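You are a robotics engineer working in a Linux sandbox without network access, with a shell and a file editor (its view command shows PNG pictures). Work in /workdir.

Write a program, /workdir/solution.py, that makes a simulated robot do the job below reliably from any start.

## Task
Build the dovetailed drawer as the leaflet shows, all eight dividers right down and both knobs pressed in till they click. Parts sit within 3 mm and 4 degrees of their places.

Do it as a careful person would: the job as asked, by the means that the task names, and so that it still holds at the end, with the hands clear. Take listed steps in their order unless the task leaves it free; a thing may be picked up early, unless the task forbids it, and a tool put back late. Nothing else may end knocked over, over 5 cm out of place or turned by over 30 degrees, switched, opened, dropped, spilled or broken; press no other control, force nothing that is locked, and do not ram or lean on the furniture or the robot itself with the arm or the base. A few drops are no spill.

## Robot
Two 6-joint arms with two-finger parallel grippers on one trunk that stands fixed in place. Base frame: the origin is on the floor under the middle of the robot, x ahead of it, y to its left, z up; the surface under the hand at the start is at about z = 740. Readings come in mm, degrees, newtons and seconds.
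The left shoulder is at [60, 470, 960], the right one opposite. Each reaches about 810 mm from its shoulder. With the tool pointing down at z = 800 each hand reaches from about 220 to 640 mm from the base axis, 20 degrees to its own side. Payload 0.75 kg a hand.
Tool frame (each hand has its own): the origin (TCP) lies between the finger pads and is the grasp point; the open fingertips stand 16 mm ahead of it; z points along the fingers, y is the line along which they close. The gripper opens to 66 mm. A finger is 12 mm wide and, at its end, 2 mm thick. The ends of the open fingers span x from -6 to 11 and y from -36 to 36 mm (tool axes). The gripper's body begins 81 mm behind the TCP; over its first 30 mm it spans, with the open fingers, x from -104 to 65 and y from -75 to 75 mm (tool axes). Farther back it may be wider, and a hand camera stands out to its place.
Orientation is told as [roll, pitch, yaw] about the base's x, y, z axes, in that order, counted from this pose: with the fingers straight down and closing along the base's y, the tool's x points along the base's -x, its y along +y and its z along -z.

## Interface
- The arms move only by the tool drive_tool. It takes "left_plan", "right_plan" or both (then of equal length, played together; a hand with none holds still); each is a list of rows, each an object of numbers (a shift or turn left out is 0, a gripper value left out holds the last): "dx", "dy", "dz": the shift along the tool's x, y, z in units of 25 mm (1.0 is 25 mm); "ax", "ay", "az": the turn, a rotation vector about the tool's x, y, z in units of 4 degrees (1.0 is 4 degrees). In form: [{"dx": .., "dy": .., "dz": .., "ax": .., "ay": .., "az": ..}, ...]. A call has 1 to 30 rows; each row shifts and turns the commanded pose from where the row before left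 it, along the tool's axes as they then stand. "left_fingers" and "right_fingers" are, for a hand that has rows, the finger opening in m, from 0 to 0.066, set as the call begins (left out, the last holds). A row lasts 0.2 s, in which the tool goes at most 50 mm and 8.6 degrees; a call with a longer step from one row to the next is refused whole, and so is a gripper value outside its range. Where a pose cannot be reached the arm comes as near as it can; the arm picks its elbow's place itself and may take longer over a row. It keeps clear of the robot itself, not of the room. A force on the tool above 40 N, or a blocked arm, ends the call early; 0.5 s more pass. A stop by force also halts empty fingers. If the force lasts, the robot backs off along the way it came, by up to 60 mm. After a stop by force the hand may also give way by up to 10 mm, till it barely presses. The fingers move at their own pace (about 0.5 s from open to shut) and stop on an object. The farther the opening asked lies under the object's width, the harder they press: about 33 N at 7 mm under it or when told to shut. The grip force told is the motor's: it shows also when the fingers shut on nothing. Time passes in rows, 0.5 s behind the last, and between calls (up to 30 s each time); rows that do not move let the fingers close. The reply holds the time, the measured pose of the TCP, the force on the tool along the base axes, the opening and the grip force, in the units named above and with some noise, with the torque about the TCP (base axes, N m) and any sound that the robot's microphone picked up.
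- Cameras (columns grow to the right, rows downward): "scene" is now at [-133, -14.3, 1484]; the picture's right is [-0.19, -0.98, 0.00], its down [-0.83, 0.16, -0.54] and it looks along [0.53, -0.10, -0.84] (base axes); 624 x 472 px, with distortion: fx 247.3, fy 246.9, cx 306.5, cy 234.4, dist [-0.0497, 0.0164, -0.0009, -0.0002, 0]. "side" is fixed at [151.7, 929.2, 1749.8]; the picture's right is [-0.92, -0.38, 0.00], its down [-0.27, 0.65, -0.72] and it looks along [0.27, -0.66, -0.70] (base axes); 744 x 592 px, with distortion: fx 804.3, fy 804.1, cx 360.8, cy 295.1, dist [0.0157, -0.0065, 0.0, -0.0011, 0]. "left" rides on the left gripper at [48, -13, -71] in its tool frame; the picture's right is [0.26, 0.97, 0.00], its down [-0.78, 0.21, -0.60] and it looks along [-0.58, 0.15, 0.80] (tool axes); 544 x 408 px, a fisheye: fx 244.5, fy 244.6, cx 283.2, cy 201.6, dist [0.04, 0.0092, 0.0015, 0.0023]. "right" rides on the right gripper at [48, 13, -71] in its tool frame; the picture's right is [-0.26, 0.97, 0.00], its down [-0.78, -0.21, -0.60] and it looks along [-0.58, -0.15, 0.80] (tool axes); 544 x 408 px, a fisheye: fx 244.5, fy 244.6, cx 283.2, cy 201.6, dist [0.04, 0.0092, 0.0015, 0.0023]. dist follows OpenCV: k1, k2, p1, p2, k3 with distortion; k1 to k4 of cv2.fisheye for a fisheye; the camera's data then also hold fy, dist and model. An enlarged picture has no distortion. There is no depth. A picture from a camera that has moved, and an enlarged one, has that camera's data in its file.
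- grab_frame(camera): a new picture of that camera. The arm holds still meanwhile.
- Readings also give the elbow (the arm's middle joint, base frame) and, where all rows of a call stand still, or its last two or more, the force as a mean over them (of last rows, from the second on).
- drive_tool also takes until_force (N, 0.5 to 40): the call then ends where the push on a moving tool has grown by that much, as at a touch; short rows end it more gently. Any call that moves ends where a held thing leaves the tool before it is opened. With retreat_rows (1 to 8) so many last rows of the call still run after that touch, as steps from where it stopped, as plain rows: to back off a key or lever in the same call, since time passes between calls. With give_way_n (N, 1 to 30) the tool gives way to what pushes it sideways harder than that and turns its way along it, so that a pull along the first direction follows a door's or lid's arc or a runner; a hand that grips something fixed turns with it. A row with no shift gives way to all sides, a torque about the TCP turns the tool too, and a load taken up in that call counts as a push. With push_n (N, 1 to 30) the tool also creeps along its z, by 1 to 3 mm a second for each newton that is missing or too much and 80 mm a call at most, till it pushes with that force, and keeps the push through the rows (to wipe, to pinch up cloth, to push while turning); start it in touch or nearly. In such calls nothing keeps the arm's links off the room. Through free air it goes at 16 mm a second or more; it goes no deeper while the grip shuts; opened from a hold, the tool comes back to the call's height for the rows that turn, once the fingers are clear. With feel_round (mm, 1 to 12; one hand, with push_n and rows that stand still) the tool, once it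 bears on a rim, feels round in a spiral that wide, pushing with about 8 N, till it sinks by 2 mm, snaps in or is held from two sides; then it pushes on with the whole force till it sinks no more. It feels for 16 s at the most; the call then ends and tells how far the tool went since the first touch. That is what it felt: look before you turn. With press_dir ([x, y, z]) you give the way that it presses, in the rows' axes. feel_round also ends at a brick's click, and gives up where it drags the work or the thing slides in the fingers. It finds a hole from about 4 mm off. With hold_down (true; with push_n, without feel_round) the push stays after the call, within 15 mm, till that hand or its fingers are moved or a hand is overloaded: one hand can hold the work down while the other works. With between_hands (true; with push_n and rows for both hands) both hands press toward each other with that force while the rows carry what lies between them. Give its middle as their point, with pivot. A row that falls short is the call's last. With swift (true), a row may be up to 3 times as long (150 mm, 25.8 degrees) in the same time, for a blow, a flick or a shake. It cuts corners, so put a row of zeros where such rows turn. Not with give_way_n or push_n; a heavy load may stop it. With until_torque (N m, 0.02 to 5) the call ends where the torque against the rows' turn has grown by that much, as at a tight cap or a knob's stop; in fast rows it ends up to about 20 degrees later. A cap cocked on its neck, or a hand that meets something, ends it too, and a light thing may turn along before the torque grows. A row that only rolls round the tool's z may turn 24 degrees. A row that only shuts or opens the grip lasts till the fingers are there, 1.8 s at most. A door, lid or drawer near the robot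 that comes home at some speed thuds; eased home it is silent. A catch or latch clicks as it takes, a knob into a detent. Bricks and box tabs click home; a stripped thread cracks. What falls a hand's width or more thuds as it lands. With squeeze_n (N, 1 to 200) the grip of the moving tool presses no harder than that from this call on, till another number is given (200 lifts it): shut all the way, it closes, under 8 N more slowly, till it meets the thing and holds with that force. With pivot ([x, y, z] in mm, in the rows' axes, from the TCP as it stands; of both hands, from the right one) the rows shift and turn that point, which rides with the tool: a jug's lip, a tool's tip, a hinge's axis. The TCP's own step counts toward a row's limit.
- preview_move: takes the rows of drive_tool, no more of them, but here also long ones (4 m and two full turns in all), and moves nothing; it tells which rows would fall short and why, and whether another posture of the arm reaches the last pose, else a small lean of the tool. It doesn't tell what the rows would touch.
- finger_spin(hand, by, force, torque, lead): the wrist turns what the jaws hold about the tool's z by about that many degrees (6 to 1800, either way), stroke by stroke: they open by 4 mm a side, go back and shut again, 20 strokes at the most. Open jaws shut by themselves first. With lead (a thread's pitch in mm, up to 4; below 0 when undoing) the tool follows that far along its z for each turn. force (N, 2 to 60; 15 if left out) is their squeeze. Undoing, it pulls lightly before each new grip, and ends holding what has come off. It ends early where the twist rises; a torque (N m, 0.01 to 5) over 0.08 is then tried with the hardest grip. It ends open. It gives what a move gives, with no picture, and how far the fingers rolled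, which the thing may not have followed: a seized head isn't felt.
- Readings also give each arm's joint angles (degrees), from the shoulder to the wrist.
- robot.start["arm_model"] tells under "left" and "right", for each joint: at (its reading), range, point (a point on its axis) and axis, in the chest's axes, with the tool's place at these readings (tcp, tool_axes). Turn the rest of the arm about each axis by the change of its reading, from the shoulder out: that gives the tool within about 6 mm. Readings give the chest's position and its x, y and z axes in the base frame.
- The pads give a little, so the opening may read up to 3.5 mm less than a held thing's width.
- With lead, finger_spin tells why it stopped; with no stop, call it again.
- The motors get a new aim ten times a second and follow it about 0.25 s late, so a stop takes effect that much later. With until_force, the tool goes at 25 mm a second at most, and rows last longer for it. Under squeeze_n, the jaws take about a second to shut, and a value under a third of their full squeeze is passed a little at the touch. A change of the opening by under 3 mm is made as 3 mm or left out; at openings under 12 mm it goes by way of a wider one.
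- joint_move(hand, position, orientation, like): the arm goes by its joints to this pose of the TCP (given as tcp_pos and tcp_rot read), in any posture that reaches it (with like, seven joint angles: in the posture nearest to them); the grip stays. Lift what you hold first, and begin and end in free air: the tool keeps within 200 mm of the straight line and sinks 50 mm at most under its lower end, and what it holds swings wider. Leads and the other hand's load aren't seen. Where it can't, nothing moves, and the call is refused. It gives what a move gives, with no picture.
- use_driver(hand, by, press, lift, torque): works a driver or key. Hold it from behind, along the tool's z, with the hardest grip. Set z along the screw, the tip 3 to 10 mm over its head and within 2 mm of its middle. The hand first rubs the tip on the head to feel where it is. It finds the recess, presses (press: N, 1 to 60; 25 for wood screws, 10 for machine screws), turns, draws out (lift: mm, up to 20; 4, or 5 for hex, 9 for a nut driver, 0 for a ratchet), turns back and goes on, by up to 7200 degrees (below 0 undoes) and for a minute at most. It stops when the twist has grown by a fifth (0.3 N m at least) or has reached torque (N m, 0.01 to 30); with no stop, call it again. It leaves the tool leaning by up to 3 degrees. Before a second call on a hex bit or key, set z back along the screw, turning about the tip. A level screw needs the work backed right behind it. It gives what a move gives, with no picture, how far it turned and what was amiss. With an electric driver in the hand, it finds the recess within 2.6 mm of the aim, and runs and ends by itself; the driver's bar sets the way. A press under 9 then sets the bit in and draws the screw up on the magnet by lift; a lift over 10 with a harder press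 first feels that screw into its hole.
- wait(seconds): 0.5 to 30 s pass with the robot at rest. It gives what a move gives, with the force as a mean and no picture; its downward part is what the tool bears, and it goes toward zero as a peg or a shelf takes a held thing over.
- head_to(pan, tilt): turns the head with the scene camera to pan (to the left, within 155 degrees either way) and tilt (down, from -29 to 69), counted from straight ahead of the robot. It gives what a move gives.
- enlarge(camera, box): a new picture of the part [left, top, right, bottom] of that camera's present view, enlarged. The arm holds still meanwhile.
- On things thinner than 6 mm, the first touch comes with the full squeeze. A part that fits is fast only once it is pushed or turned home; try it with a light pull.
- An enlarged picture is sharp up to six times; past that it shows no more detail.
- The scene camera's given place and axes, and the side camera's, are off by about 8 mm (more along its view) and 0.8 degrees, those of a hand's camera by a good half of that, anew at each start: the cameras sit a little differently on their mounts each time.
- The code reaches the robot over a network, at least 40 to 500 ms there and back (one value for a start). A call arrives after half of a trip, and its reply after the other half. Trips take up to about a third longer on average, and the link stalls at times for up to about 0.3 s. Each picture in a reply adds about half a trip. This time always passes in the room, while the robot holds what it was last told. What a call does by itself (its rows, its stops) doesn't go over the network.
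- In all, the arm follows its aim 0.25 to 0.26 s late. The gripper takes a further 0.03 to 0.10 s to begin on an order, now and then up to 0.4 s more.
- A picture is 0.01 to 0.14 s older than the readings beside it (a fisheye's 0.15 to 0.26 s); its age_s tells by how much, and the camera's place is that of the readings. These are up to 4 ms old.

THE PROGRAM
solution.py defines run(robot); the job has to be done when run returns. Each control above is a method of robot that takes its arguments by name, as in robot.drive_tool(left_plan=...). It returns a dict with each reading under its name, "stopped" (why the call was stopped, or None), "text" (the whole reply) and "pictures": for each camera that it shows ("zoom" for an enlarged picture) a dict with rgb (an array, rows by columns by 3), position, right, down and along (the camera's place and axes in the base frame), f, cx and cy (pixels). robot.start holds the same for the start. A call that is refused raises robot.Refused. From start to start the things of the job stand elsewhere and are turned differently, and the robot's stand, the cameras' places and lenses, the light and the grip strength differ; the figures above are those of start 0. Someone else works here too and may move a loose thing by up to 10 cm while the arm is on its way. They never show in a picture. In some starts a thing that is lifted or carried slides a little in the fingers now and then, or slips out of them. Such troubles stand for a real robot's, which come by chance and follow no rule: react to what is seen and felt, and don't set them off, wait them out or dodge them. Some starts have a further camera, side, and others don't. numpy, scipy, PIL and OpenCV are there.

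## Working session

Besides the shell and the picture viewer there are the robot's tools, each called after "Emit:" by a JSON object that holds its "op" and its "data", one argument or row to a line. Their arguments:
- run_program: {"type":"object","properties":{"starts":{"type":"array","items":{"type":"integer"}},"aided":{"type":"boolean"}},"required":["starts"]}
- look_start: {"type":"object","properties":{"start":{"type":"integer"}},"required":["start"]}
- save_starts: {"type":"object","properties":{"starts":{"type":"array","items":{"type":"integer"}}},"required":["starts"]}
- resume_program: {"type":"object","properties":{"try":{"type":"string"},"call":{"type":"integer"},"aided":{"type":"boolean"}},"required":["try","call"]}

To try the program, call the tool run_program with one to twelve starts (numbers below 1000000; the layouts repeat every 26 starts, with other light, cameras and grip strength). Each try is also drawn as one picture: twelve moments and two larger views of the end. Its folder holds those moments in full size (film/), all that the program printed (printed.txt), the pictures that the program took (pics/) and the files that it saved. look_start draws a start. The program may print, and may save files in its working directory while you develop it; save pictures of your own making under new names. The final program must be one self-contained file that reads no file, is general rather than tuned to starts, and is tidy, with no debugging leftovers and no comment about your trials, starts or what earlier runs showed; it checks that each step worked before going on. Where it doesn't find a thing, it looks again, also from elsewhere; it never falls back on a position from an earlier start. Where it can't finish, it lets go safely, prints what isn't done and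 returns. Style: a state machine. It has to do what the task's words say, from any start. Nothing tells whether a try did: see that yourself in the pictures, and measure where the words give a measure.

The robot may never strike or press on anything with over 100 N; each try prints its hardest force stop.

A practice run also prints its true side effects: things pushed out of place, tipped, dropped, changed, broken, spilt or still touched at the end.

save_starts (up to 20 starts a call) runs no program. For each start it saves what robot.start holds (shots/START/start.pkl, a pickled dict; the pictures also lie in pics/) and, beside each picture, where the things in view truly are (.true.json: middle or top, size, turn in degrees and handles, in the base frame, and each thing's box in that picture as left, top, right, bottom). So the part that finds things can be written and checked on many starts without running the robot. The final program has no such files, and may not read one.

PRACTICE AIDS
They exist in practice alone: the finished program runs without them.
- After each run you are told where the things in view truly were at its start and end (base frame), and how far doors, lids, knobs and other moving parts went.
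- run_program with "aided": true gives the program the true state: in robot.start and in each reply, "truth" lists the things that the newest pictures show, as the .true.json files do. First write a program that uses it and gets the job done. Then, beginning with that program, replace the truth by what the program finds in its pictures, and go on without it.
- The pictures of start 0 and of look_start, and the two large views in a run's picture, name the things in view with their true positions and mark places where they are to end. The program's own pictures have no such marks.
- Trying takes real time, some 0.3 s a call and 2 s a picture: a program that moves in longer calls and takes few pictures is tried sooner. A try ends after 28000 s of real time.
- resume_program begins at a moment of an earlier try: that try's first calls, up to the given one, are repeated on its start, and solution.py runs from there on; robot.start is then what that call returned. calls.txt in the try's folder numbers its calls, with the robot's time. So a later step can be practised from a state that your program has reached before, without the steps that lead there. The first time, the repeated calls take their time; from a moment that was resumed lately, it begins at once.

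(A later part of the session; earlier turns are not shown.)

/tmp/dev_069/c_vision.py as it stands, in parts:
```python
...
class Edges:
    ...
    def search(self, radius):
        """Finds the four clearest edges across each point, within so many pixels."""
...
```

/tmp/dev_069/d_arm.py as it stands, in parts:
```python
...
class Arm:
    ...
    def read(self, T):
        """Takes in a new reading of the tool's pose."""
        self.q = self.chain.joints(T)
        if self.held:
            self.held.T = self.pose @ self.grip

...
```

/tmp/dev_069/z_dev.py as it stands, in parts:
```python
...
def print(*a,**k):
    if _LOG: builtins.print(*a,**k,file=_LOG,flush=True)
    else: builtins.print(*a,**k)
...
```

```bash
cd /workdir; sed -n 318,445p dev/i_build.py
```

```text
        return dict(side=self.stand_side, back=self.start_board, face=self.start_board, knob=self.start_knob,
                    long=self.start_divider, short=self.start_divider)[job.kind]

    def hand_over(self):
        """A part that was taken by its edges or its foot is held out, so that the other hand can take its top."""
        giver, taker, part = self.arm, self.arm.other, self.job.part
        self.job.troubles += 1

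        def cost(T):
            given, taken = T @ inverse(giver.grip), [T @ flat(0, 0, WALL, yaw) @ pose(axes=DOWN) for yaw in (0, np.pi)]
            return (giver.strain(given) + min(map(taker.strain, taken)) + (slant(given) ** 2 + slant(taken[0]) ** 2) / 10
                    + 10 * given[1, 2] * giver.side)

        shown = min((flat(410, 0, TABLE + 190, yaw) @ pose(axes=turn(EX * roll * DEG)) @ pose(-part.solid.middle)
                     for yaw in (0, np.pi) for roll in range(-90, 91, 15)), key=cost)
        giver.travel(shown @ inverse(giver.grip))
        self.bench.look(giver)
        self.job.grasp = self.plan(part, self.job, [taker], giver.fingers(giver.pose, BLADES, "finger"))
        if self.job.grasp.arm is None:
            raise Trouble("the other hand can't take it")
        self.bench.add_stray(part)
        return self.reach

    def stop_over(self):
        """The hold does not serve at the seat: the part is stood at a free place, and taken anew."""
        part, options = self.job.part, []
        for place in self.places_to_stand():
            others = edge_points(self.bench.bodies, part)
            options.append((Grasp.plan(self.rig.arms, Body(part.kind, place), self.seat, others, 0).cost, place))
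            if options[-1][0] < 15 or len(options) == 40:
                break
        self.job.stopovers += 1
        if not options or self.job.stopovers > self.MOST_STOPOVERS:
            raise Trouble("it can't be brought to its seat")
        self.set_down(min(options, key=lambda option: option[0])[1])
        return self.choose

    def places_to_stand(self):
        arm, points = self.arm, edge_points(self.bench.bodies, self.arm.held)
        grasp = Grasp(arm, arm.held, inverse(arm.grip))
        return (place for place in self.bench.free_places(arm.held)
                if arm.strain(place @ grasp.hold, 50) < 10 and grasp.room(place, points)[0] < 5)

    def set_down(self, place):
        arm, part = self.arm, self.arm.held
        arm.travel(lifted(place @ inverse(arm.grip), 22))
        with suppress(Missing):
            self.bench.look(arm)
        arm.home_in(lifted(place @ inverse(arm.grip), 12), lifted(place @ inverse(arm.grip), 5), 0.8)
        arm.line(lifted(place @ inverse(arm.grip), -2), 1.5, learning=0)
        arm.set_fingers(min(66, arm.opening + 16))
        arm.held, part.T = None, pose(np.r_[part.T[:2, 3], place[2, 3]], place[:3, :3])
        self.bench.add_stray(part)
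        arm.line(arm.overhead(arm.pose), 6)

    # ---- fitting it

    def stand_side(self):
        """Standing by itself, the side has its groove at just the tongue's height."""
        self.move((0, -16, 9), 10, 0.3)
        self.look()
        self.home_in((0, -13, 8), (0, -9, 3), 0.7)
        aim = 0
        for _ in range(4):
            along, _, height = self.move((aim, -8, -2), 1.5)[:3]
            if height > 4:
                raise Trouble("it does not come down on the table")
            if abs(along) < 0.35:
                break
            aim -= 0.7 * along
        return self.release

    def start_board(self):
        along = (0, 1.5, -1.5)[self.job.troubles % 3]
        self.move((along, -5, WALL + 10), 6, 0.3)
        self.look()
        self.home_in((along, -3.5, WALL + 10), (along, -0.6, WALL + 2.5))
        self.move((along, -0.2, WALL - 10), 1.5)
        self.look()
        return self.lower_board if self.on_tails() else self.catch_second_tail

    def catch_second_tail(self):
        """Where the sides stand a little too far apart, the board draws the one that it has caught to the other."""
        for along in (2, 4, -2):
            first, second = self.end_heights()
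            if min(first, second) > WALL - 3:
                break
            toward = np.sign(second - first)
            for shift in (self.offset()[0], toward * along):
                self.arm.line(self.tool_for((shift, -0.2, WALL - 1), -toward * 7 / SIDE_AT), 1.0, learning=0)
            self.move((toward * along, -0.2, WALL - 10), 1.5)
            self.look()
            if self.on_tails():
                return self.lower_board
        raise Trouble("it stands on the tails")

    def lower_board(self):
        """On the way the board draws the sides out a little, as it would else catch on the bottom's edge."""
        self.lower([height for height in (36, 26) if height < self.offset()[2]] + [17], -0.5)
        corners = carry(inverse(self.seat) @ self.bench.bottom.T, box((-115, 115), (-SHOULDER, SHOULDER), [0]))
        gap = corners[:, 1].min() - self.job.part.solid.high[1]
        across = self.move((0, min(0, gap) - 3.5 - self.job.troubles % 3, 17), 1)[1] + 1.2
        self.move((0, across, 17), 1)
        self.lower((6, -2), across)
        self.move((0, 3, -1), 1)
        self.look()
        if self.end_heights().max() > 3:
            raise Trouble("it is not down")
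        return self.release

    def divider_ends(self):
        """How far a divider's leading and trailing ends are from their places: along, aside, and over the rim."""
        ends = np.outer((1, -1), EX) * self.lead * self.job.part.solid.high[0]
        T = inverse(self.seat) @ self.job.part.T
        heights = carry(T, ends)[:, 2] - RIM
        return np.c_[(carry(T, ends - np.outer(heights, EZ)) - ends)[:, :2] * (self.lead, 1), heights]

    def tilted(self, along, heights, sways=(0, 0)):
        """The tool's pose that puts a divider's ends there; the wrist alone sways, as the big joints would stick."""
        end = self.lead * self.job.part.solid.high[0]
        T = pose((end + along * self.lead, 0, RIM)) @ pose(axes=turn(EY * np.diff(heights) / (2 * end)))
        T = T @ pose((-end, 0, heights[0])) @ inverse(self.arm.grip)
        wrist, yaw = T[:3, 3] - self.arm.chain.palm * T[:3, 2], (sways[0] - sways[1]) / (2 * end)
        return self.seat @ about(wrist, ((sways[0] - yaw * (end - wrist[0])) / (wrist[2] - RIM), 0, yaw)) @ T

    def start_divider(self):
        """The leading end comes down inside the drawer, and is wiped along the wall till it snaps into its groove."""
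        arm, heights, aside = self.arm, np.array([-7, 12]), -2.5
```

```bash
cd /workdir; cat dev/f_bench.py
```

```text
# ---------------------------------------------------------------- what stands on the table

BOARDS, DIVIDERS = ("side", "back", "face"), ("long", "short")
GROOVES = dict(side=LONG_AT, back=SHORT_AT, face=SHORT_AT)
HOSTS = dict(side=["bottom"], back=["side"], face=["side"], knob=["face"], long=["side"], short=["back", "face"])
HEAD_POSES = ((0, 52), (8, 44), (-8, 58))
SLIP = leeway(np.array([3, 0, 3]), np.array([0, 3, 0]))
SIDE_PLAY = leeway(np.array([0.6, 0, 0]))
BOARD_PLAY = leeway(np.array([0, 0.5, 0]), np.array([0, 0, 0.1]))
GIVE = leeway(np.array([0.5, 0.3, 0.5]), np.array([0.3, 0.4, 0.3]))


def stand(kind, place=(0, 0, 0)):
    return Body(kind, flat(*(EZ * TABLE + place)))


def brightness(views, body):
    """Of the top of a board."""
    points = carry(body.T, [(x, 0, WALL) for x in range(-90, 91, 10)])
    seen = [view.colours(view.pixels(points)[None])[0][view.inside(view.pixels(points))] for view in views]
    return np.median(np.vstack(seen).sum(1))


def face_right_way(views, board):
    """Turns a standing board end for end if the grooves show in the other rim of its top."""
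    rim = THICKNESS[board.kind] / 2 - 1.5
    points = carry(board.T, [(x + step, y, WALL) for x in GROOVES[board.kind] for y in (rim, -rim) for step in (-8, 0, 8)])
    contrast = np.zeros(2)
    for view in views:
        uv = view.pixels(points).reshape(-1, 6, 2)
        seen = (view.inside(uv, 2) & (view.hits(view.screens, points) > 1).reshape(-1, 6)).all(1)
        rgb = view.colours(uv)[seen].reshape(-1, 2, 3, 3)
        contrast += np.linalg.norm(rgb[:, :, 1] - rgb[:, :, ::2].mean(2), axis=2).sum(0)
    if contrast[1] > contrast[0]:
        board.T = board.T @ flat(0, 0, 0, np.pi)


def lie_right_way(views, board, others):
    """Turns a lying board over if its plain face shows grooves, or its grooved face shows none."""
    evidence, side = 0, np.sign(board.T[2, 1])
    for view in views:
        for x in GROOVES[board.kind]:
            points = carry(board.T, box(x + np.arange(-8, 9), [side * THICKNESS[board.kind] / 2], range(16, 50, 4)))
            uv = view.pixels(points).reshape(17, -1, 2)
            seen = (view.inside(uv, 2) & (view.hits(view.screens + others, points) > 1).reshape(17, -1)).all(0)
            if seen.sum() > 2:
                light = np.log(np.median(view.colours(uv)[:, seen].sum(2), axis=1) + 60)
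                evidence += min(np.abs(light[2:] - light[:-2]).max(), 0.24) - 0.12
    if evidence * side < 0:
        board.T = board.T @ about(board.solid.middle, EX * np.pi)


class Bench:
    """Keeps track of all parts by looking."""

    def __init__(self, rig):
        self.rig = rig
        self.bottom, self.back, self.face = stand("bottom"), stand("back"), stand("face")
        self.sides = [stand("side"), stand("side")]
        self.longs = [stand("long", (0, y, SLOT_FLOOR)) for y in slots(3)]
        self.shorts = [stand("short", (0, y, SLOT_FLOOR)) for y in slots(5)]
        self.knobs = [stand("knob", cradle) for cradle in CRADLES]
        # Things that stand on the table by themselves, each followed by what it carries.
        self.groups = [[stand("short_holder")] + self.shorts, [stand("long_holder")] + self.longs, [self.bottom],
                       [self.back], [self.face], self.sides[:1], self.sides[1:], [stand("tray")] + self.knobs]
        self.bodies = [body for group in self.groups for body in group]
        self.camera = self.whole = self.table_rim = None
        self.surveyed, self.head_turns = False, 0
        self.built, self.confirmed, self.bottom.place = self.group_of(self.bottom), set(), np.eye(4)
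        # Parts that have fallen or were set down: strays lie anyhow at a known place, lost ones are yet to be found.
        self.strays, self.lost = [], []

    def group_of(self, body):
        return next(group for group in self.groups if body in group)

    def seat(self, kind, place):
        """The true pose of a place in the drawer: each of its ends lies where the part that takes it stands."""
        ends, half = [], SOLIDS[kind].high[0]
        for end in carry(place, [(-half, 0, 0), (half, 0, 0)]):
            host = min((body for body in self.built if body.kind in HOSTS[kind]),
                       key=lambda body: np.linalg.norm(body.place[:3, 3] - end))
            ends.append(carry(host.T @ inverse(host.place), end))
        x, y, _ = ends[1] - ends[0]
        return flat(*np.mean(ends, axis=0)[:2], TABLE + place[2, 3], np.arctan2(y, x))

    def aim_head(self):
        """Each call takes the head to another of its poses."""
        pan, tilt = HEAD_POSES[self.head_turns % len(HEAD_POSES)]
        self.head_turns += 1
        self.rig.call("head_to", pan=pan, tilt=tilt)
        picture = self.rig.picture("scene")
        self.camera = Frame(camera_pose(picture))
        self.whole = View(picture, self.camera)

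    def zoom(self, points):
        """An enlarged view from the head that takes in these points."""
        uv, size = self.whole.pixels(np.array(points, float)), np.array([self.whole.width, self.whole.height])
        half = size / 2 * np.clip((np.ptp(uv, axis=0) / size).max(), 1 / 6, 1)
        middle = np.clip((uv.min(0) + uv.max(0)) / 2, half, size - half)
        picture = self.rig.picture("scene", np.r_[middle - half, middle + half].round())
        return View(picture, self.camera, [Body("deck", np.eye(4), DECK)] + self.rig.left.bodies() + self.rig.right.bodies())

    def zoom_on(self, bodies, margin=12):
        return self.zoom(np.vstack([body.corners(margin) for body in bodies]))

    def zoom_round(self, body, reach):
        centre, size = body.centre()[:2], reach + np.linalg.norm(body.solid.high[:2])
        return self.zoom(box(*np.c_[centre - size, centre + size], (TABLE, TABLE + WALL)))

    def hand_view(self, arm):
        picture = self.rig.picture(arm.hand)
        arm.read_camera(camera_pose(picture))
        giver = arm.other.bodies() if arm.other.held else []
        return View(picture, Frame(arm.pose @ arm.mount), arm.fingers(arm.pose) + giver)

    def survey(self):
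        """Finds everything on the table; the first time, also the true height and tilt of the head's camera."""
        first = not self.surveyed
        if first:
            self.aim_head()
        views = [self.zoom(box((225, 900), ys, (TABLE, TABLE + WALL))) for ys in ((190, 660), (-235, 235), (-660, -190))]
        top, found = TopView(views, (230, -660), (840, 660)), []
        self.table_rim = top.table_rim
        for part in list(self.strays):
            self.lose(part)
        for group in list(self.groups):
            last, others = group[0].T, found if first else [body for body in self.bodies if body not in group]
            known = not first and group != [self.bottom]
            if find(top, group, others, 6, 20 * first, known, turnable=first or group is not self.built) < 0.47:
                if first:
                    raise Trouble(f"no {group[-1].kind} is to be seen")
                put(group, last)
                if group[0].kind in BOARDS:
                    self.lose(group[0])
            found += group
        both_stand = [self.back] in self.groups and [self.face] in self.groups
        if both_stand and brightness(views, self.back) < brightness(views, self.face):
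            self.back.T, self.face.T = self.face.T, self.back.T
        fit = Fit(views, found)
        if first:
            fit.free([self.camera], self.camera.T, leeway(np.array([8, 8, 20]), 0.8))
        for group in self.groups:
            fit.slide(group, 30, 4)
        fit.refine((5, 4, 3, 2, 1, 0.8))
        for group in self.groups:
            if group[0].kind in BOARDS:
                face_right_way(views, group[0])
        self.surveyed = True
        return fit

    def anchor(self):
        """Shifts the head's camera, and all that it has seen, to where the arms' readings have them."""
        shift = np.mean([arm.chain.tool(q)[:3, 3] - arm.calibration.tool(q)[:3, 3]
                         for arm in self.rig.arms for q in [arm.calibration.last]], axis=0) * (1, 1, 0)
        for thing in self.bodies + [self.camera]:
            thing.T = pose(shift) @ thing.T
        for arm in self.rig.arms:
            arm.calibration.state[:3] += shift
        self.table_rim = self.table_rim + shift[:2]

    def locate(self, group, reach):
        """Searches for a thing round its last place, with the head's camera."""
        centre = group[0].T[:2, 3]
        top = TopView([self.zoom_round(group[0], reach)], centre - reach, centre + reach, self.table_rim)
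        if find(top, group, [body for body in self.bodies if body not in group], 3, known=True, turnable=False) < 0.45:
            raise Trouble(f"the {group[0].kind} is not where it should be")

    def look(self, arm, focus=(), doubts=None, need=()):
        """Looks with the hand, and with the head at the focus; fits the hand, its load and the things near it.

        Doubts give wider freedoms to some bodies, in their own axes. The focus, the load and the needed bodies must show."""
        views, doubts = [self.hand_view(arm)], doubts or {}
        if focus:
            views.append(self.zoom_on(focus))
        tool, load = arm.pose, [arm.held] if arm.held else []
        pads = tool @ pose(EZ * (TIP - 4))
        if load:
            self.refit_load(views[:1], arm.held, pads)
        near = [b for b in self.bodies if np.linalg.norm((b.T - tool)[:2, 3]) < 310 or b in focus]
        fit = Fit(views, near, self.bodies)
        hand = fit.free([views[0].camera] + views[0].screens + load, pose(tool[:3, 3]), arm.calibration.doubt(arm.q))
        groups = sorted((group for group in self.groups if any(body in near for body in group)),
                        key=lambda group: min(np.linalg.norm(body.T[:3, 3] - tool[:3, 3]) for body in group))
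        for group in groups[:1]:
            fit.slide(group, 2, 0.7)
        for body, freedoms in doubts.items():
            fit.free([body], body.T @ pose(body.solid.middle), freedoms)
        coarse = len(fit.value)
        for group in groups[1:]:
            fit.slide(group, 2, 0.7)
        fit.solve(coarse)
        for wall in self.built:
            if wall.kind in BOARDS and wall in self.confirmed:
                fit.free([wall], wall.T, SIDE_PLAY if wall.kind == "side" else BOARD_PLAY)
        if load:
            motion = arm.held.T @ inverse(fit.home[arm.held])
            if focus:
                self.refit_load(views, arm.held, motion @ pads)
            fit.home[arm.held] = inverse(motion) @ arm.held.T
            fit.free(load, pads, GIVE)
        fit.refine((1.2, 0.8))
        standing = [body for body in focus if body not in load]
        for bodies, least in ((standing, 0.42), (load, 0.3), (need, 0.32), (near, 0.3)):
            if bodies and fit.placed(bodies, self.loose_axes(bodies[0])) < least * clarity(bodies[0]):
                fit.undo()
                raise Missing(f"the {bodies[0].kind} is not where it should be")
        arm.calibration.learn(views[0].camera.T @ inverse(arm.mount), fit.covariance[hand, hand])
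        for holder in self.rig.arms:
            if holder.held:
                holder.grip = inverse(holder.pose) @ holder.held.T
        self.settle([body for body in self.confirmed if body not in doubts])
        return fit

    def loose_axes(self, body):
        """The axes along which a body's place has to be seen; the walls fix a divider between them lengthwise."""
        inside = (np.abs(carry(inverse(self.bottom.T), body.centre())) < (SIDE_AT, SHOULDER, WALL)).all()
        return (1,) if inside and body.kind in DIVIDERS else (0, 1)

    def refit_load(self, views, part, pads):
        """Finds how far a held part has slid between the pads; with two views, also how far it has swung down."""
        swings = [lifted(about(pads[:3, 3], pads[:3, 1] * angle * DEG) @ part.T, -10) for angle in range(-60, 61, 10)]
        stages = [(1, [part.T], 0.47), (4, [part.T], 0.5 * clarity(part)), (2, swings * (len(views) > 1), 0)]
        results = []
        for stage, (scale, starts, enough) in enumerate(stages):
            for start in starts:
                part.T, fit = start, Fit(views, [part], self.bodies)
                fit.free([part], pads, SLIP * scale)
                placed = fit.solve(bias=0.02).placed([part])
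                results.append((placed + fit.support()[0] - 0.05 * stage, placed, part.T))
            _, placed, part.T = max(results, key=lambda result: result[0])
            if placed > enough:
                break

    def settle(self, bodies):
        """Once the four walls stand, the other parts of the drawer go by them."""
        if self.face in self.confirmed:
            ends = [(inverse(self.bottom.T) @ board.T - board.place)[1, 3] for board in (self.back, self.face)]
            self.bottom.T = self.bottom.T @ pose(EY * np.mean(ends))
        for body in bodies:
            if body.kind in ("knob", "long", "short"):
                body.T = self.seat(body.kind, body.place)

    def confirm(self, part):
        """The part is home; a wall keeps only its play across the drawer."""
        self.confirmed.add(part)
        if part.kind in BOARDS:
            home = self.bottom.T @ part.place if part.kind == "side" else self.seat(part.kind, part.place)
            home = flat(*(self.bottom.T @ part.place)[:3, 3], yaw_of(home))
            across = self.bottom.T[:3, 1]
            part.T = pose(across * (across @ (part.T - home)[:3, 3])) @ home
        self.settle([part])

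    def slack(self):
        """How much farther apart the back and the face stand than the bottom is wide."""
        return (inverse(self.face.T) @ self.back.T)[1, 3] - 2 * SHOULDER - (THICKNESS["back"] + THICKNESS["face"]) / 2

    def take_out(self, part):
        """The part no longer stands where it stood."""
        self.confirmed.discard(part)
        for group in self.groups + [self.strays, self.lost]:
            if part in group:
                group.remove(part)
        self.groups = [group for group in self.groups if group]

    def lose(self, part):
        self.take_out(part)
        self.bodies = [body for body in self.bodies if body is not part]
        self.lost.append(part)

    def add_stray(self, part):
        self.take_out(part)
        self.bodies = [body for body in self.bodies if body is not part] + [part]
        self.groups.append([part])
        self.strays.append(part)

    def free_places(self, part):
        """Poses in which the part could stand clear of all else; those that are near to both arms come first."""
        others = [body for body in self.bodies if body is not part]
        room, outline = Room(others), spots(*np.c_[part.solid.low, part.solid.high][:2], 15)
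        places = [tray.T @ pose(cradle) for tray in others for cradle in CRADLES if (tray.kind, part.kind) == ("tray", "knob")]
        places = [T for T in places if not overlap(Body(part.kind, T), others)]
        for spot in sorted(spots((280, 520), (-440, 440), 20), key=lambda spot: abs(spot - 250)):
            for yaw in np.arange(8) * np.pi / 4:
                points = spot + np.exp(1j * yaw) * outline
                if points.real.min() > 230 and not room.lack(points, 15).any():
                    places.append(flat(spot.real, spot.imag, TABLE - part.solid.low[2], yaw))
        return places
```

```bash
cd /workdir; grep -n -A14 "start_board the back" runs/071_start187/log.txt | cut -c1-200 | head -70; echo; grep -h -B3 -A2 "catch_second_tail" runs/0[56]*/log.txt | cut -c1-200 | head -120
```

```text
161:[192] start_board the back t=428 real=326
162-  move 193 l 3 miss [-0.6 -0.3 -0.2  0.0 -0.2  0.1] F [-7.0  8.0 -0.0] w 15.5  off [ 0.4 -4.7 65.8 -0.0  0.2  0.1]
163-  look 193 corr [-0.6  0.0 -0.0 -0.0  0.1 -0.0] sup 0.68 0.84 part 0.71/618 pl 0.70 foc 0.82 grip [ 0.2  0.0 -0.1 -0.0 -0.0 -0.0]  off [ 1.0 -4.5 65.9  0.1  0.0  0.1] 3s
164-  move 196 l 7 miss [ 0.3  0.7 -0.2  0.0 -0.1  0.1] F [-5.0  7.0  0.0] w 15.5  off [-0.4 -1.2 58.2 -0.0  0.1  0.1]
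165-  move 197 l 8 miss [ 1.1  1.1 -1.3  0.3  0.2  0.0] F [-8.0 10.0  1.0] w 15.5  off [-0.9 -2.0 57.3 -0.3 -0.2  0.0]
166-  move 198 l 8 miss [ 0.7  0.0 -1.2  0.0  0.0 -0.1] F [-8.0 10.0 -0.0] w 15.5  off [-0.7 -0.7 57.3 -0.0 -0.0 -0.1]
167-  move 199 l 8 miss [ 1.7  0.1 -0.8 -0.1 -0.1 -0.2] F [-8.0 11.0 -1.0] w 15.5  off [-1.8 -0.8 57.6  0.1  0.1 -0.2]
168-  move 200 l 8 miss [ 0.2 -1.1  0.7  0.0 -0.2  0.2] F [-6.0  8.0  0.0] w 15.5  off [-0.4  0.6 59.1 -0.0  0.2  0.2]
169-  move 201 l 9 miss [ 1.9 -0.8  9.7 -0.5 -0.6  0.0] F [ 3.0 -1.0 16.0] w 15.5  off [-2.3  1.0 55.5  0.5  0.6  0.0]
170-  look 201 corr [-0.6  0.2 -0.2 -0.1 -0.0  0.1] sup 0.65 0.76 part 0.72/624 pl 0.71 foc 0.64 grip [ 0.1 -0.0 -0.1  0.0 -0.8 -0.1]  off [ 2.4  0.5 55.6  0.5 -0.2  0.2] 3s
171-[203] catch_second_tail the back t=451 real=346
172-the back: it stands on the tails
173-[203] recover the back t=451 real=346
174-  move 204 l 4 miss [-0.4  0.2 -1.1  0.5  0.3  0.0] F [-1.0  0.0 -8.0] w 15.5  off [ 3.0 -0.1 79.5  0.0 -0.5  0.2]
175-[205] bring the back t=456 real=349
--
178:[208] start_board the back t=459 real=354
179-  move 209 l 3 miss [ 0.3  0.7  0.8  0.0 -0.1 -0.0] F [ 2.0 -2.0  3.0] w 15.5  off [ 1.1 -5.7 66.8 -0.0  0.1 -0.0]
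180-  look 209 corr [-1.4 -0.2 -0.4 -0.0  0.1  0.0] sup 0.67 0.83 part 0.71/628 pl 0.70 foc 0.81 grip [-0.0  0.0  0.1 -0.0  0.1 -0.0]  off [ 2.5 -5.4 66.4  0.0  0.1  0.1] 3s
181-  move 212 l 7 miss [ 0.7 -1.9  0.7 -0.3 -0.2 -0.1] F [-4.0  5.0  2.0] w 15.5  off [ 0.6  1.5 59.2  0.3  0.2 -0.1]
182-  move 213 l 8 miss [-0.4 -1.3 -0.1 -0.2  0.0  0.1] F [-3.0  4.0  1.0] w 15.5  off [ 1.9  0.9 58.5  0.2 -0.0  0.1]
183-  move 214 l 8 miss [-1.5  0.4 -1.4  0.3  0.2  0.2] F [-7.0  8.0  2.0] w 15.5  off [ 3.2 -1.1 57.1 -0.3 -0.2  0.2]
184-  move 215 l 8 miss [-0.8  0.4 -0.4  0.2  0.2  0.0] F [-6.0  9.0  0.0] w 15.5  off [ 2.5 -1.1 58.1 -0.1 -0.2  0.0]
185-  move 216 l 9 miss [ 4.4  0.2  9.5 -0.6 -1.0  0.0] F [ 6.0 -2.0 18.0] w 15.5  off [-3.7 -0.0 55.2  0.6  1.0  0.0]
186-  look 216 corr [-0.8 -0.1 -0.2 -0.0  0.1  0.1] sup 0.64 0.75 part 0.72/623 pl 0.71 foc 0.62 grip [ 0.3 -0.0 -0.3  0.1 -1.0  0.0]  off [ 2.8 -0.3 55.6  0.5 -0.1  0.1] 3s
187-[218] catch_second_tail the back t=478 real=374
188-the back: it stands on the tails
189-[218] recover the back t=478 real=374
190-  move 219 l 4 miss [-1.7  1.9 -3.4  0.5  0.4 -0.2] F [ 0.0  0.0 -8.0] w 15.5  off [ 4.9 -2.6 77.0  0.0 -0.4 -0.1]
191-[220] bring the back t=483 real=377
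192-  move 221 l 7 miss [ 0.7  0.1  0.1  0.1  0.0  0.1] F [ 1.0 -2.0  2.0] w 15.5  off [ -0.7 -10.2  80.1  -0.1  -0.0   0.1]
--
194:[223] start_board the back t=486 real=382
195-  move 224 l 3 miss [ 0.2 -0.2 -0.1 -0.0  0.2  0.1] F [ 2.0 -2.0  3.0] w 15.5  off [-1.5 -4.8 66.0  0.0 -0.2  0.1]
196-  look 224 corr [-0.6  0.1 -0.1  0.0  0.0  0.0] sup 0.67 0.79 part 0.71/623 pl 0.70 foc 0.78 grip [ 0.0 -0.0 -0.0 -0.0 -0.0  0.0]  off [-1.1 -4.8 65.9  0.0 -0.3  0.1] 3s
197-  move 227 l 7 miss [-0.9 -0.9 -1.1  0.0 -0.0  0.2] F [-8.0 10.0  0.0] w 15.5  off [-0.7  0.3 57.4 -0.0  0.0  0.2]
198-  move 228 l 8 miss [ 1.6 -0.7  1.4 -0.4 -0.3 -0.1] F [-3.0  4.0  1.0] w 15.5  off [-3.4  0.4 59.8  0.4  0.3 -0.1]
199-  move 229 l 8 miss [-2.2 -0.2 -1.1  0.2  0.3 -0.0] F [-8.0 10.0 -0.0] w 15.5  off [ 0.9 -0.5 57.5 -0.2 -0.3 -0.0]
200-  move 230 l 8 miss [ 0.0  0.8 -1.3 -0.1 -0.1 -0.0] F [-8.0  9.0  1.0] w 15.5  off [-1.6 -1.3 57.2  0.1  0.1 -0.0]
201-  move 231 l 9 miss [-0.9  0.4 -0.3  0.2  0.1  0.0] F [ 1.0 -2.0  3.0] w 15.5  off [-0.5 -0.8 45.7 -0.2 -0.1  0.0]
202-  look 231 corr [-0.5  0.0  0.0 -0.1  0.0 -0.0] sup 0.68 0.79 part 0.72/625 pl 0.71 foc 0.77 grip [-0.0  0.0  0.0 -0.0 -0.0 -0.0]  off [ 0.0 -0.7 45.7 -0.1 -0.1 -0.0] 3s
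203-[233] lower_board the back t=505 real=401
204-  move 234 l 3 miss [-0.2  0.6 -0.9  0.1 -0.0  0.0] F [ 2.0 -2.0  3.0] w 15.5  off [ 0.2 -1.2 35.1 -0.1  0.0  0.0]
205-  move 235 l 3 miss [ 0.3  0.3  0.3  0.1 -0.0 -0.1] F [ 2.0 -2.0  3.0] w 15.5  off [-0.3 -0.9 26.3 -0.1  0.0 -0.1]
206-  move 236 l 3 miss [ 0.1  0.5 -1.2  0.1 -0.0 -0.0] F [ 1.0 -2.0  3.0] w 15.5  off [-0.2 -1.1 15.8 -0.1  0.0 -0.0]
207-  move 237 l 6 miss [-0.5 -0.9 -2.1  0.2 -0.2 -0.0] F [  9.0 -13.0  -5.0] w 15.5  off [ 0.4 -5.0 14.8 -0.2  0.1 -0.0]
208-  move 238 l 2 miss [-0.3  1.0 -2.1  0.2 -0.2 -0.1] F [-4.0  6.0  2.0] w 15.5  off [ 0.2 -5.0 14.8 -0.2  0.1 -0.1]

  move 205 l 8 miss [-0.2 -0.4 -0.2 -0.3 -0.1 -0.0] F [-4.0  6.0  1.0] w 15.6  off [ 1.7  0.0 58.3  0.3  0.1 -0.0]
  move 206 l 9 miss [ 2.7 -0.1  9.3 -0.6 -0.9  0.2] F [ 4.0 -0.0 19.0] w 15.6  off [-1.9  0.4 55.6  0.7  0.9  0.2]
  look 206 corr [ 0.0 -0.3  0.1 -0.0 -0.1 -0.0] sup 0.82 0.75 part 0.84/505 pl 0.75 foc 0.67 grip [-0.1  0.0  0.1 -0.2  1.1  0.0]  off [ 3.6 -0.1 55.2  0.4 -0.2  0.1] 3s
[208] catch_second_tail the back t=427 real=546
the back: it stands on the tails
[208] recover the back t=427 real=546
--
  move 267 r 8 miss [ 0.1 -0.1 -0.4 -0.1  0.0  0.1] F [-14.0 -16.0  -1.0] w 17.6  off [ 1.6 -0.8 58.1 -0.1  0.0  0.1]
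  move 268 r 9 miss [ 1.0  0.1  9.6  0.3 -0.5 -0.0] F [  5.0   5.0  15.0] w 17.6  off [ 3.0 -0.1 55.4  0.2 -0.6 -0.0]
  look 268 corr [ 0.0  0.7 -0.0  0.2 -0.1  0.0] sup 0.77 0.82 part 0.81/644 pl 0.80 foc 0.78 grip [ 0.1 -0.0 -0.1 -0.3 -0.8 -0.0]  off [  2.6   0.4  55.7   0.1   0.1   0.1] 6s
[270] catch_second_tail the face t=651 real=793
the face: it stands on the tails
[270] recover the face t=651 real=793
--
  move 205 l 8 miss [-0.0 -0.1 -0.4 -0.0 -0.1 -0.1] F [  8.0 -18.0   0.0] w 17.8  off [ 1.5 -0.8 58.2 -0.0 -0.1 -0.1]
  move 206 l 9 miss [ 2.5 -0.8  9.3 -0.4 -1.1  0.1] F [  4.0 -14.0  14.0] w 17.8  off [ 4.7 -1.5 55.8 -0.5 -1.1  0.1]
  look 206 corr [ 0.8 -0.0  0.2  0.0 -0.0 -0.0] sup 0.70 0.75 part 0.70/516 pl 0.69 foc 0.67 grip [ 0.3  0.1 -0.4  0.7 -1.3  0.3]  off [ 3.6 -1.0 56.0  0.3  0.2 -0.1] 3s
[208] catch_second_tail the face t=414 real=550
the face: it stands on the tails
[208] recover the face t=414 real=550
--
  move 200 l 8 miss [-0.7  0.6  0.8 -0.0 -0.1  0.0] F [-6.0  9.0  1.0] w 15.5  off [ 2.1 -1.2 59.3  0.0  0.1  0.0]
  move 201 l 9 miss [-0.2  0.7  0.3 -0.0 -0.3  0.1] F [ 2.0 -3.0  3.0] w 15.5  off [ 1.4 -0.8 46.2  0.0  0.3  0.1]
  look 201 corr [ 0.2 -0.1 -0.6 -0.1  0.0 -0.0] sup 0.71 0.83 part 0.80/730 pl 0.77 foc 0.81 grip [ 0.8  0.1 -0.3  0.3 -3.5  0.1]  off [-0.9 -0.7 44.6  0.5  3.7 -0.1] 3s
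[203] catch_second_tail the back t=415 real=518
  move 204 l 11 miss [-0.7  1.0 -2.4  0.2 -0.1 -0.2] F [-0.0  1.0 -8.0] w 15.5  off [-0.2 -1.5 52.5 -0.2  3.4 -0.2]
  move 205 l 2 miss [-1.1  0.5 -0.5  0.3 -0.2 -0.2] F [-10.0  10.0  -2.0] w 15.5  off [-1.1 -1.0 54.4 -0.3  3.5 -0.2]
--
  move 232 l 7 miss [ 0.1 -0.2 -0.6  0.2 -0.2 -0.3] F [-9.0  7.0  1.0] w 15.8  off [ 1.2 -0.6 57.8 -0.1  0.2 -0.3]
  move 233 l 9 miss [-0.7  0.1  9.5 -0.1 -0.0 -0.2] F [-1.0  4.0 18.0] w 15.8  off [ 2.2 -0.3 55.5  0.1  0.0 -0.2]
  look 233 corr [-0.5 -0.1  0.0  0.1  0.0  0.0] sup 0.75 0.79 part 0.76/883 pl 0.75 foc 0.81 grip [-0.0 -0.1  0.0 -0.4 -0.1 -0.1]  off [ 2.9 -1.0 55.4 -0.4  0.1 -0.2] 4s
[235] catch_second_tail the back t=518 real=612
the back: it stands on the tails
[235] recover the back t=518 real=612
--
  move 265 r 8 miss [ 0.0 -0.2 -0.7 -0.2  0.3  0.3] F [ -7.0 -11.0  -0.0] w 17.6  off [-0.2 -0.9 57.7 -0.2  0.3  0.3]
  move 266 r 9 miss [-0.7  0.7  1.8 -0.1 -0.1  0.3] F [-2.0 -1.0  4.0] w 17.6  off [-0.7  0.5 47.9 -0.1 -0.1  0.3]
  look 266 corr [-0.1 -0.1 -0.2 -0.0 -0.1 -0.1] sup 0.58 0.67 part 0.76/502 pl 0.75 foc 0.59 grip [-0.6 -0.0  0.2 -0.0  3.2  0.1]  off [ 0.5 -0.2 48.8 -0.1 -3.4  0.2] 4s
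[268] catch_second_tail the face t=531 real=645
  move 269 r 8 miss [ 0.1  0.2 -4.2  0.0  0.1  0.3] F [ 3.0  2.0 -9.0] w 17.6  off [ 0.4  0.1 50.8  0.0 -3.2  0.3]
  move 270 r 2 miss [-1.6  0.5 -3.2 -0.2  0.0  0.3] F [-5.0 -9.0 -0.0] w 17.6  off [ 0.4  0.2 51.8 -0.2 -3.3  0.3]
--
  move 172 l 8 miss [-0.3  0.3 -0.4  0.0 -0.1  0.2] F [-6.0  8.0  0.0] w 15.6  off [ 1.7 -1.0 58.2 -0.0  0.1  0.2]
  move 173 l 9 miss [-0.2  0.1  1.0 -0.2 -0.6  0.1] F [ 1.0 -1.0  5.0] w 15.6  off [ 1.2 -0.2 47.3  0.2  0.6  0.1]
  look 173 corr [-0.6 -0.1  0.1  0.0 -0.1  0.0] sup 0.67 0.77 part 0.70/521 pl 0.70 foc 0.75 grip [-0.6  0.0  0.2  0.0  2.6 -0.1]  off [-0.2 -0.7 48.4  0.2  3.3 -0.1] 4s
[175] catch_second_tail the back t=386 real=543
  move 176 l 8 miss [-2.4  2.5 -4.8  0.5  0.4  0.1] F [ 5.0 -5.0 -8.0] w 15.6  off [ 2.4 -3.2 50.0 -0.5  2.9  0.1]
  move 177 l 2 miss [-0.6  0.9 -2.5  0.1  0.0 -0.0] F [-8.0 11.0 -2.0] w 15.6  off [-1.4 -1.1 52.5 -0.1  3.3 -0.0]
--
  move 172 l 8 miss [-0.3 -0.3 -0.5  0.2  0.1 -0.0] F [-6.0  9.0  0.0] w 15.6  off [ 0.4 -0.4 58.0 -0.2 -0.1 -0.0]
  move 173 l 9 miss [-0.3  0.7  3.4 -0.1 -0.3 -0.0] F [ 0.0  2.0  8.0] w 15.6  off [ 0.1 -0.8 49.5  0.1  0.2 -0.0]
  look 173 corr [ 0.4 -0.3  0.2 -0.0 -0.0 -0.0] sup 0.85 0.77 part 0.83/518 pl 0.73 foc 0.69 grip [-0.7 -0.0  0.0  0.0  3.7  0.1]  off [ 1.5 -0.5 48.6  0.2 -3.4 -0.1] 7s
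[175] catch_second_tail the back t=319 real=439
  move 176 l 10 miss [-1.8  0.9 -5.2  0.3  0.3  0.3] F [ 1.0 -0.0 -9.0] w 15.6  off [ 3.4 -1.6 49.8 -0.3 -3.6  0.3]
  move 177 l 1 miss [-1.1  0.8 -4.7  0.3  0.3  0.3] F [  8.0 -10.0  -7.0] w 15.6  off [ 3.3 -1.5 50.2 -0.3 -3.6  0.3]
--
  move 163 l 8 miss [-0.3  0.5 -0.2 -0.1 -0.0  0.1] F [-7.0  8.0  0.0] w 15.6  off [ 0.2 -1.1 58.3  0.1  0.0  0.1]
  move 164 l 9 miss [ 0.3  0.1  4.0 -0.0 -0.1  0.1] F [ 2.0 -0.0  8.0] w 15.6  off [-0.4 -0.4 50.0  0.0  0.1  0.1]
  look 164 corr [ 0.1  0.3 -0.0  0.1 -0.0  0.0] sup 0.76 0.76 part 0.80/594 pl 0.77 foc 0.70 grip [-0.7  0.0  0.2  0.1  3.7  0.2]  off [ 1.7 -0.7 48.7  0.0 -3.5 -0.1] 4s
[166] catch_second_tail the back t=303 real=421
  move 167 l 11 miss [-0.3  0.6 -2.9  0.4  0.6  0.3] F [ -1.0   1.0 -10.0] w 15.6  off [ 2.4 -1.2 52.0 -0.4 -3.9  0.3]
  move 168 l 1 miss [-1.1  1.4 -1.8  0.4  0.6  0.4] F [ 11.0 -11.0  -6.0] w 15.6  off [ 3.5 -2.0 53.1 -0.4 -3.9  0.4]
--
  move 185 r 8 miss [ 0.2  0.5  1.2  0.2 -0.1 -0.1] F [-6.0 -8.0 -0.0] w 17.7  off [ 0.3  0.1 59.7  0.1 -0.1 -0.1]
  move 186 r 9 miss [-0.1  0.0  9.4  0.3 -0.3 -0.1] F [-1.0 -4.0 15.0] w 17.7  off [ 0.1  0.1 55.3  0.3 -0.3 -0.1]
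  look 186 corr [-0.9 -0.1  0.3 -0.0  0.1 -0.0] sup 0.71 0.79 part 0.75/664 pl 0.74 foc 0.69 grip [ 0.1 -0.0 -0.1 -0.2 -0.4  0.1]  off [-2.0 -0.3 55.8  0.1  0.2 -0.3] 7s
[188] catch_second_tail the face t=360 real=503
the face: it stands on the tails
[188] recover the face t=360 real=503
--
  move 165 r 8 miss [-0.3 -0.3  0.1  0.0 -0.1 -0.1] F [-7.0 -9.0  0.0] w 17.8  off [-0.2 -0.8 58.5  0.0 -0.1 -0.1]
  move 166 r 9 miss [-1.4 -0.7 -0.1 -0.0 -0.2 -0.2] F [ 2.0  2.0  2.0] w 17.8  off [-1.2 -0.7 45.8 -0.0 -0.2 -0.2]
  look 166 corr [-0.1  0.3  0.0 -0.0 -0.0 -0.0] sup 0.66 0.79 part 0.75/496 pl 0.74 foc 0.71 grip [-0.8 -0.1  0.4 -0.4  3.5 -0.1]  off [ 0.4 -0.7 44.5 -0.5 -3.8 -0.0] 4s
[168] catch_second_tail the face t=314 real=367
  move 169 r 11 miss [-1.7 -0.6 -1.3 -0.0  0.1  0.1] F [ 4.0  7.0 -5.0] w 17.8  off [-1.4 -0.8 53.8 -0.0 -3.2  0.1]
  move 170 r 2 miss [-2.9 -0.8 -1.5 -0.0  0.1  0.2] F [-6.0 -7.0  0.0] w 17.8  off [-1.0 -0.8 53.6 -0.0 -3.2  0.2]
```

```bash
cd /workdir; cat > /tmp/sb.py <<'E'
import re,glob,collections
rows=[]
for f in sorted(glob.glob('runs/0[4-7]*/log.txt')):
    L=open(f).read().split('\n')
    for i,l in enumerate(L):
        m=re.match(r'\[(\d+)\] start_board the (\w+)',l)
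        if not m: continue
        j=i+1; offs=[]
        while j<len(L) and not L[j].startswith('['):
            o=re.search(r'off \[([^\]]*)\]',L[j])
            if o: offs.append((L[j].split()[0],[float(v) for v in o.group(1).split()]))
            j+=1
        if j>=len(L) or len(offs)<4: continue
        nxt=L[j].split()[1]
        # outcome after catch
        k=j+1; n=0
        while k<len(L) and not L[k].startswith('['):
            n+=L[k].startswith('  look'); k+=1
        after=L[k].split()[1] if k<len(L) else '?'
        rows.append((f[5:-8],m.group(2),len(offs)-4,offs[-3][1],offs[-1][1],nxt,n,after))
c=collections.Counter()
for r in rows:
    out='ok' if r[5]=='lower_board' else ('both' if r[6]==0 else 'one%d->%s'%(r[6],r[7]))
    c[r[1],out]+=1
    if out!='ok': print(r[0],r[1],r[2],'pre',r[3][:2],'post',r[4],out)
print(c)
import numpy as np
for kind in('back','face'):
    a=np.array([r[3][:2]+r[4][:2] for r in rows if r[1]==kind and r[5]=='lower_board'])
    print(kind,a.mean(0),a.std(0),np.histogram(a[:,0],np.arange(-3,3.6,.5))[0])
E
python /tmp/sb.py; cat runs/070_start206/printed.txt; sed -n 1,400p dev/d_arm.py | grep -n -A22 "def home_in\|def line"
```

```text
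043_start52 back 2 pre [-0.2, -0.5] post [1.7, -1.5, 48.8, 0.3, -3.6, -0.4] one3->recover
043_start52 back 2 pre [1.4, -0.7] post [-0.1, -0.2, 49.1, 0.2, 2.2, -0.1] one1->lower_board
043_start52 face 3 pre [-0.4, -0.5] post [0.1, -0.8, 45.7, 0.3, -3.8, -0.1] one1->lower_board
043_start56 back 5 pre [0.3, -0.7] post [1.4, -1.1, 49.3, -0.2, -2.9, -0.3] one3->lower_board
043_start58 back 4 pre [0.1, -1.3] post [1.2, -1.1, 49.4, -0.0, -3.2, -0.3] one3->lower_board
044_start88 back 3 pre [0.2, -1.3] post [0.9, -0.5, 48.7, 0.0, -3.3, -0.1] one3->recover
044_start94 back 3 pre [-0.0, 0.0] post [-1.0, -0.4, 46.4, -0.2, 3.0, -0.1] one1->lower_board
048_start84 back 5 pre [-0.3, 0.6] post [2.7, -1.4, 55.2, 0.2, -0.2, -0.1] both
049_start108 back 4 pre [1.6, -0.4] post [2.5, -0.4, 55.8, 0.1, -0.1, 0.4] both
049_start109 back 3 pre [0.5, -0.7] post [2.0, -0.3, 49.2, 0.1, -3.4, 0.1] one1->lower_board
049_start112 back 2 pre [0.1, -0.5] post [-1.0, -0.6, 47.0, 0.2, 4.3, 0.1] one1->lower_board
049_start114 back 4 pre [0.3, -0.6] post [1.3, -0.1, 49.3, 0.5, -3.0, 0.1] one3->lower_board
050_start116 back 2 pre [1.7, 0.0] post [3.6, -0.1, 55.2, 0.4, -0.2, 0.1] both
050_start118 face 2 pre [1.6, -0.8] post [2.6, 0.4, 55.7, 0.1, 0.1, 0.1] both
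050_start119 face 4 pre [1.5, -0.8] post [3.6, -1.0, 56.0, 0.3, 0.2, -0.1] both
050_start121 back 4 pre [2.1, -1.2] post [-0.9, -0.7, 44.6, 0.5, 3.7, -0.1] one1->lower_board
050_start123 back 1 pre [1.2, -0.6] post [2.9, -1.0, 55.4, -0.4, 0.1, -0.2] both
050_start125 face 5 pre [-0.2, -0.9] post [0.5, -0.2, 48.8, -0.1, -3.4, 0.2] one1->lower_board
053_start130 back 3 pre [1.7, -1.0] post [-0.2, -0.7, 48.4, 0.2, 3.3, -0.1] one1->lower_board
053_start133 back 3 pre [0.4, -0.4] post [1.5, -0.5, 48.6, 0.2, -3.4, -0.1] one3->lower_board
057_start154 back 3 pre [0.2, -1.1] post [1.7, -0.7, 48.7, 0.0, -3.5, -0.1] one1->lower_board
057_start160 face 5 pre [0.3, 0.1] post [-2.0, -0.3, 55.8, 0.1, 0.2, -0.3] both
060_start172 face 3 pre [-0.2, -0.8] post [0.4, -0.7, 44.5, -0.5, -3.8, -0.0] one1->lower_board
071_start185 back 1 pre [1.5, -0.4] post [2.2, -0.5, 56.0, -0.0, 0.3, -0.1] both
071_start187 back 5 pre [-0.4, 0.6] post [2.4, 0.5, 55.6, 0.5, -0.2, 0.2] both
071_start187 back 4 pre [2.5, -1.1] post [2.8, -0.3, 55.6, 0.5, -0.1, 0.1] both
071_start202 back 5 pre [1.1, -0.1] post [2.1, -0.1, 50.1, 0.2, -2.9, 0.2] one3->lower_board
Counter({('face', 'ok'): 86, ('back', 'ok'): 81, ('back', 'one1->lower_board'): 7, ('back', 'both'): 7, ('back', 'one3->lower_board'): 5, ('face', 'one1->lower_board'): 3, ('face', 'both'): 3, ('back', 'one3->recover'): 2})
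back [-0.00246914 -0.68518519 -0.09876543 -0.82592593] [0.6701714  0.40494204 0.35153765 0.44521538] [ 0  1  2  2  8 21 27 17  2  1  0  0  0]
face [ 0.21976744 -0.61744186 -0.13372093 -0.64534884] [0.67096248 0.48059843 0.32407667 0.40710463] [ 0  0  1  1  4 25 29 15  5  5  1  0  0]
the far side: the bottom is not where it should be
the back: the left arm was stopped: stopped in row 6 (left hand): the held thing left the tool; the commanded pose is now the measured one
the back: it stands on the tails
the back: the bottom is not where it should be
the back: it has turned in the fingers
long divider 1: its end does not find the groove
long divider 1: its end does not find the groove
long divider 1: its end does not find the groove
long divider 1: its end does not find the groove
long divider 2: the long is not where it should be
long divider 2: the long is not where it should be
long divider 2: its end does not find the groove
long divider 2: its end does not find the groove
long divider 2: its end does not find the groove
short divider 1: it sticks on the way down
short divider 1: it sticks on the way down
short divider 1: the bottom is not where it should be
short divider 1: the bottom is not where it should be
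short divider 1: the bottom is not where it should be
short divider 1: the bottom is not where it should be
short divider 1: the bottom is not where it should be
short divider 1: the bottom is not where it should be
short divider 1: the bottom is not where it should be
short divider 1: the bottom is not where it should be
short divider 1: its end does not find the groove
short divider 1: it sticks on the way down
short divider 1: the bottom is not where it should be
Not done: short divider 1, short divider 2, short divider 3, short divider 4, short divider 5
228:    def line(self, goal, step=20.0, **options):
229-        self.follow(self.straight(self.planned, goal, step), **options)
230-
231:    def home_in(self, via, goal, tolerance, tries=5):
232-        """Comes to the goal by the same short way again and again, till it ends within the tolerance."""
233-        limits = np.r_[tolerance, tolerance, max(tolerance, 0.8), [0.7 * tolerance * DEG] * 3]
234-        for k in range(tries):
235-            self.follow(self.straight(self.planned, via, 5) + self.straight(via, goal, 1.5), learning=0)
236-            miss = twist(self.pose, self.planned)
237-            if np.abs(miss / limits).max() < 1 + k / 4 or miss[2] < -7:
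238-                break
239-            self.bias = np.clip(self.bias + 0.6 * miss, -self.MOST_BIAS, self.MOST_BIAS)
240-
241-    @staticmethod
242-    def miss_between(A, B):
243-        return np.linalg.norm(twist(A, B) * (1, 1, 0.5, 50, 50, 100))
244-
245-    def in_reach(self, T):
246-        """The pose, drawn toward the shoulder where it lies too far out."""
247-        wrist = T[:3, 3] - T[:3, 2] * self.chain.palm - self.chain.shoulder
248-        return pose(-unit(wrist * (1, 1, 0)) * max(0, np.linalg.norm(wrist) - REACH - 8)) @ T
249-
250-    def lowest(self, T):
251-        """The height of the lowest point of the fingers and their load, with the tool at this pose."""
252-        points = [carry(T, box([0], (-33, 33), [TIP]))] + ([Body(self.held.kind, T @ self.grip).corners()] if self.held else [])
253-        return np.vstack(points)[:, 2].min()
```

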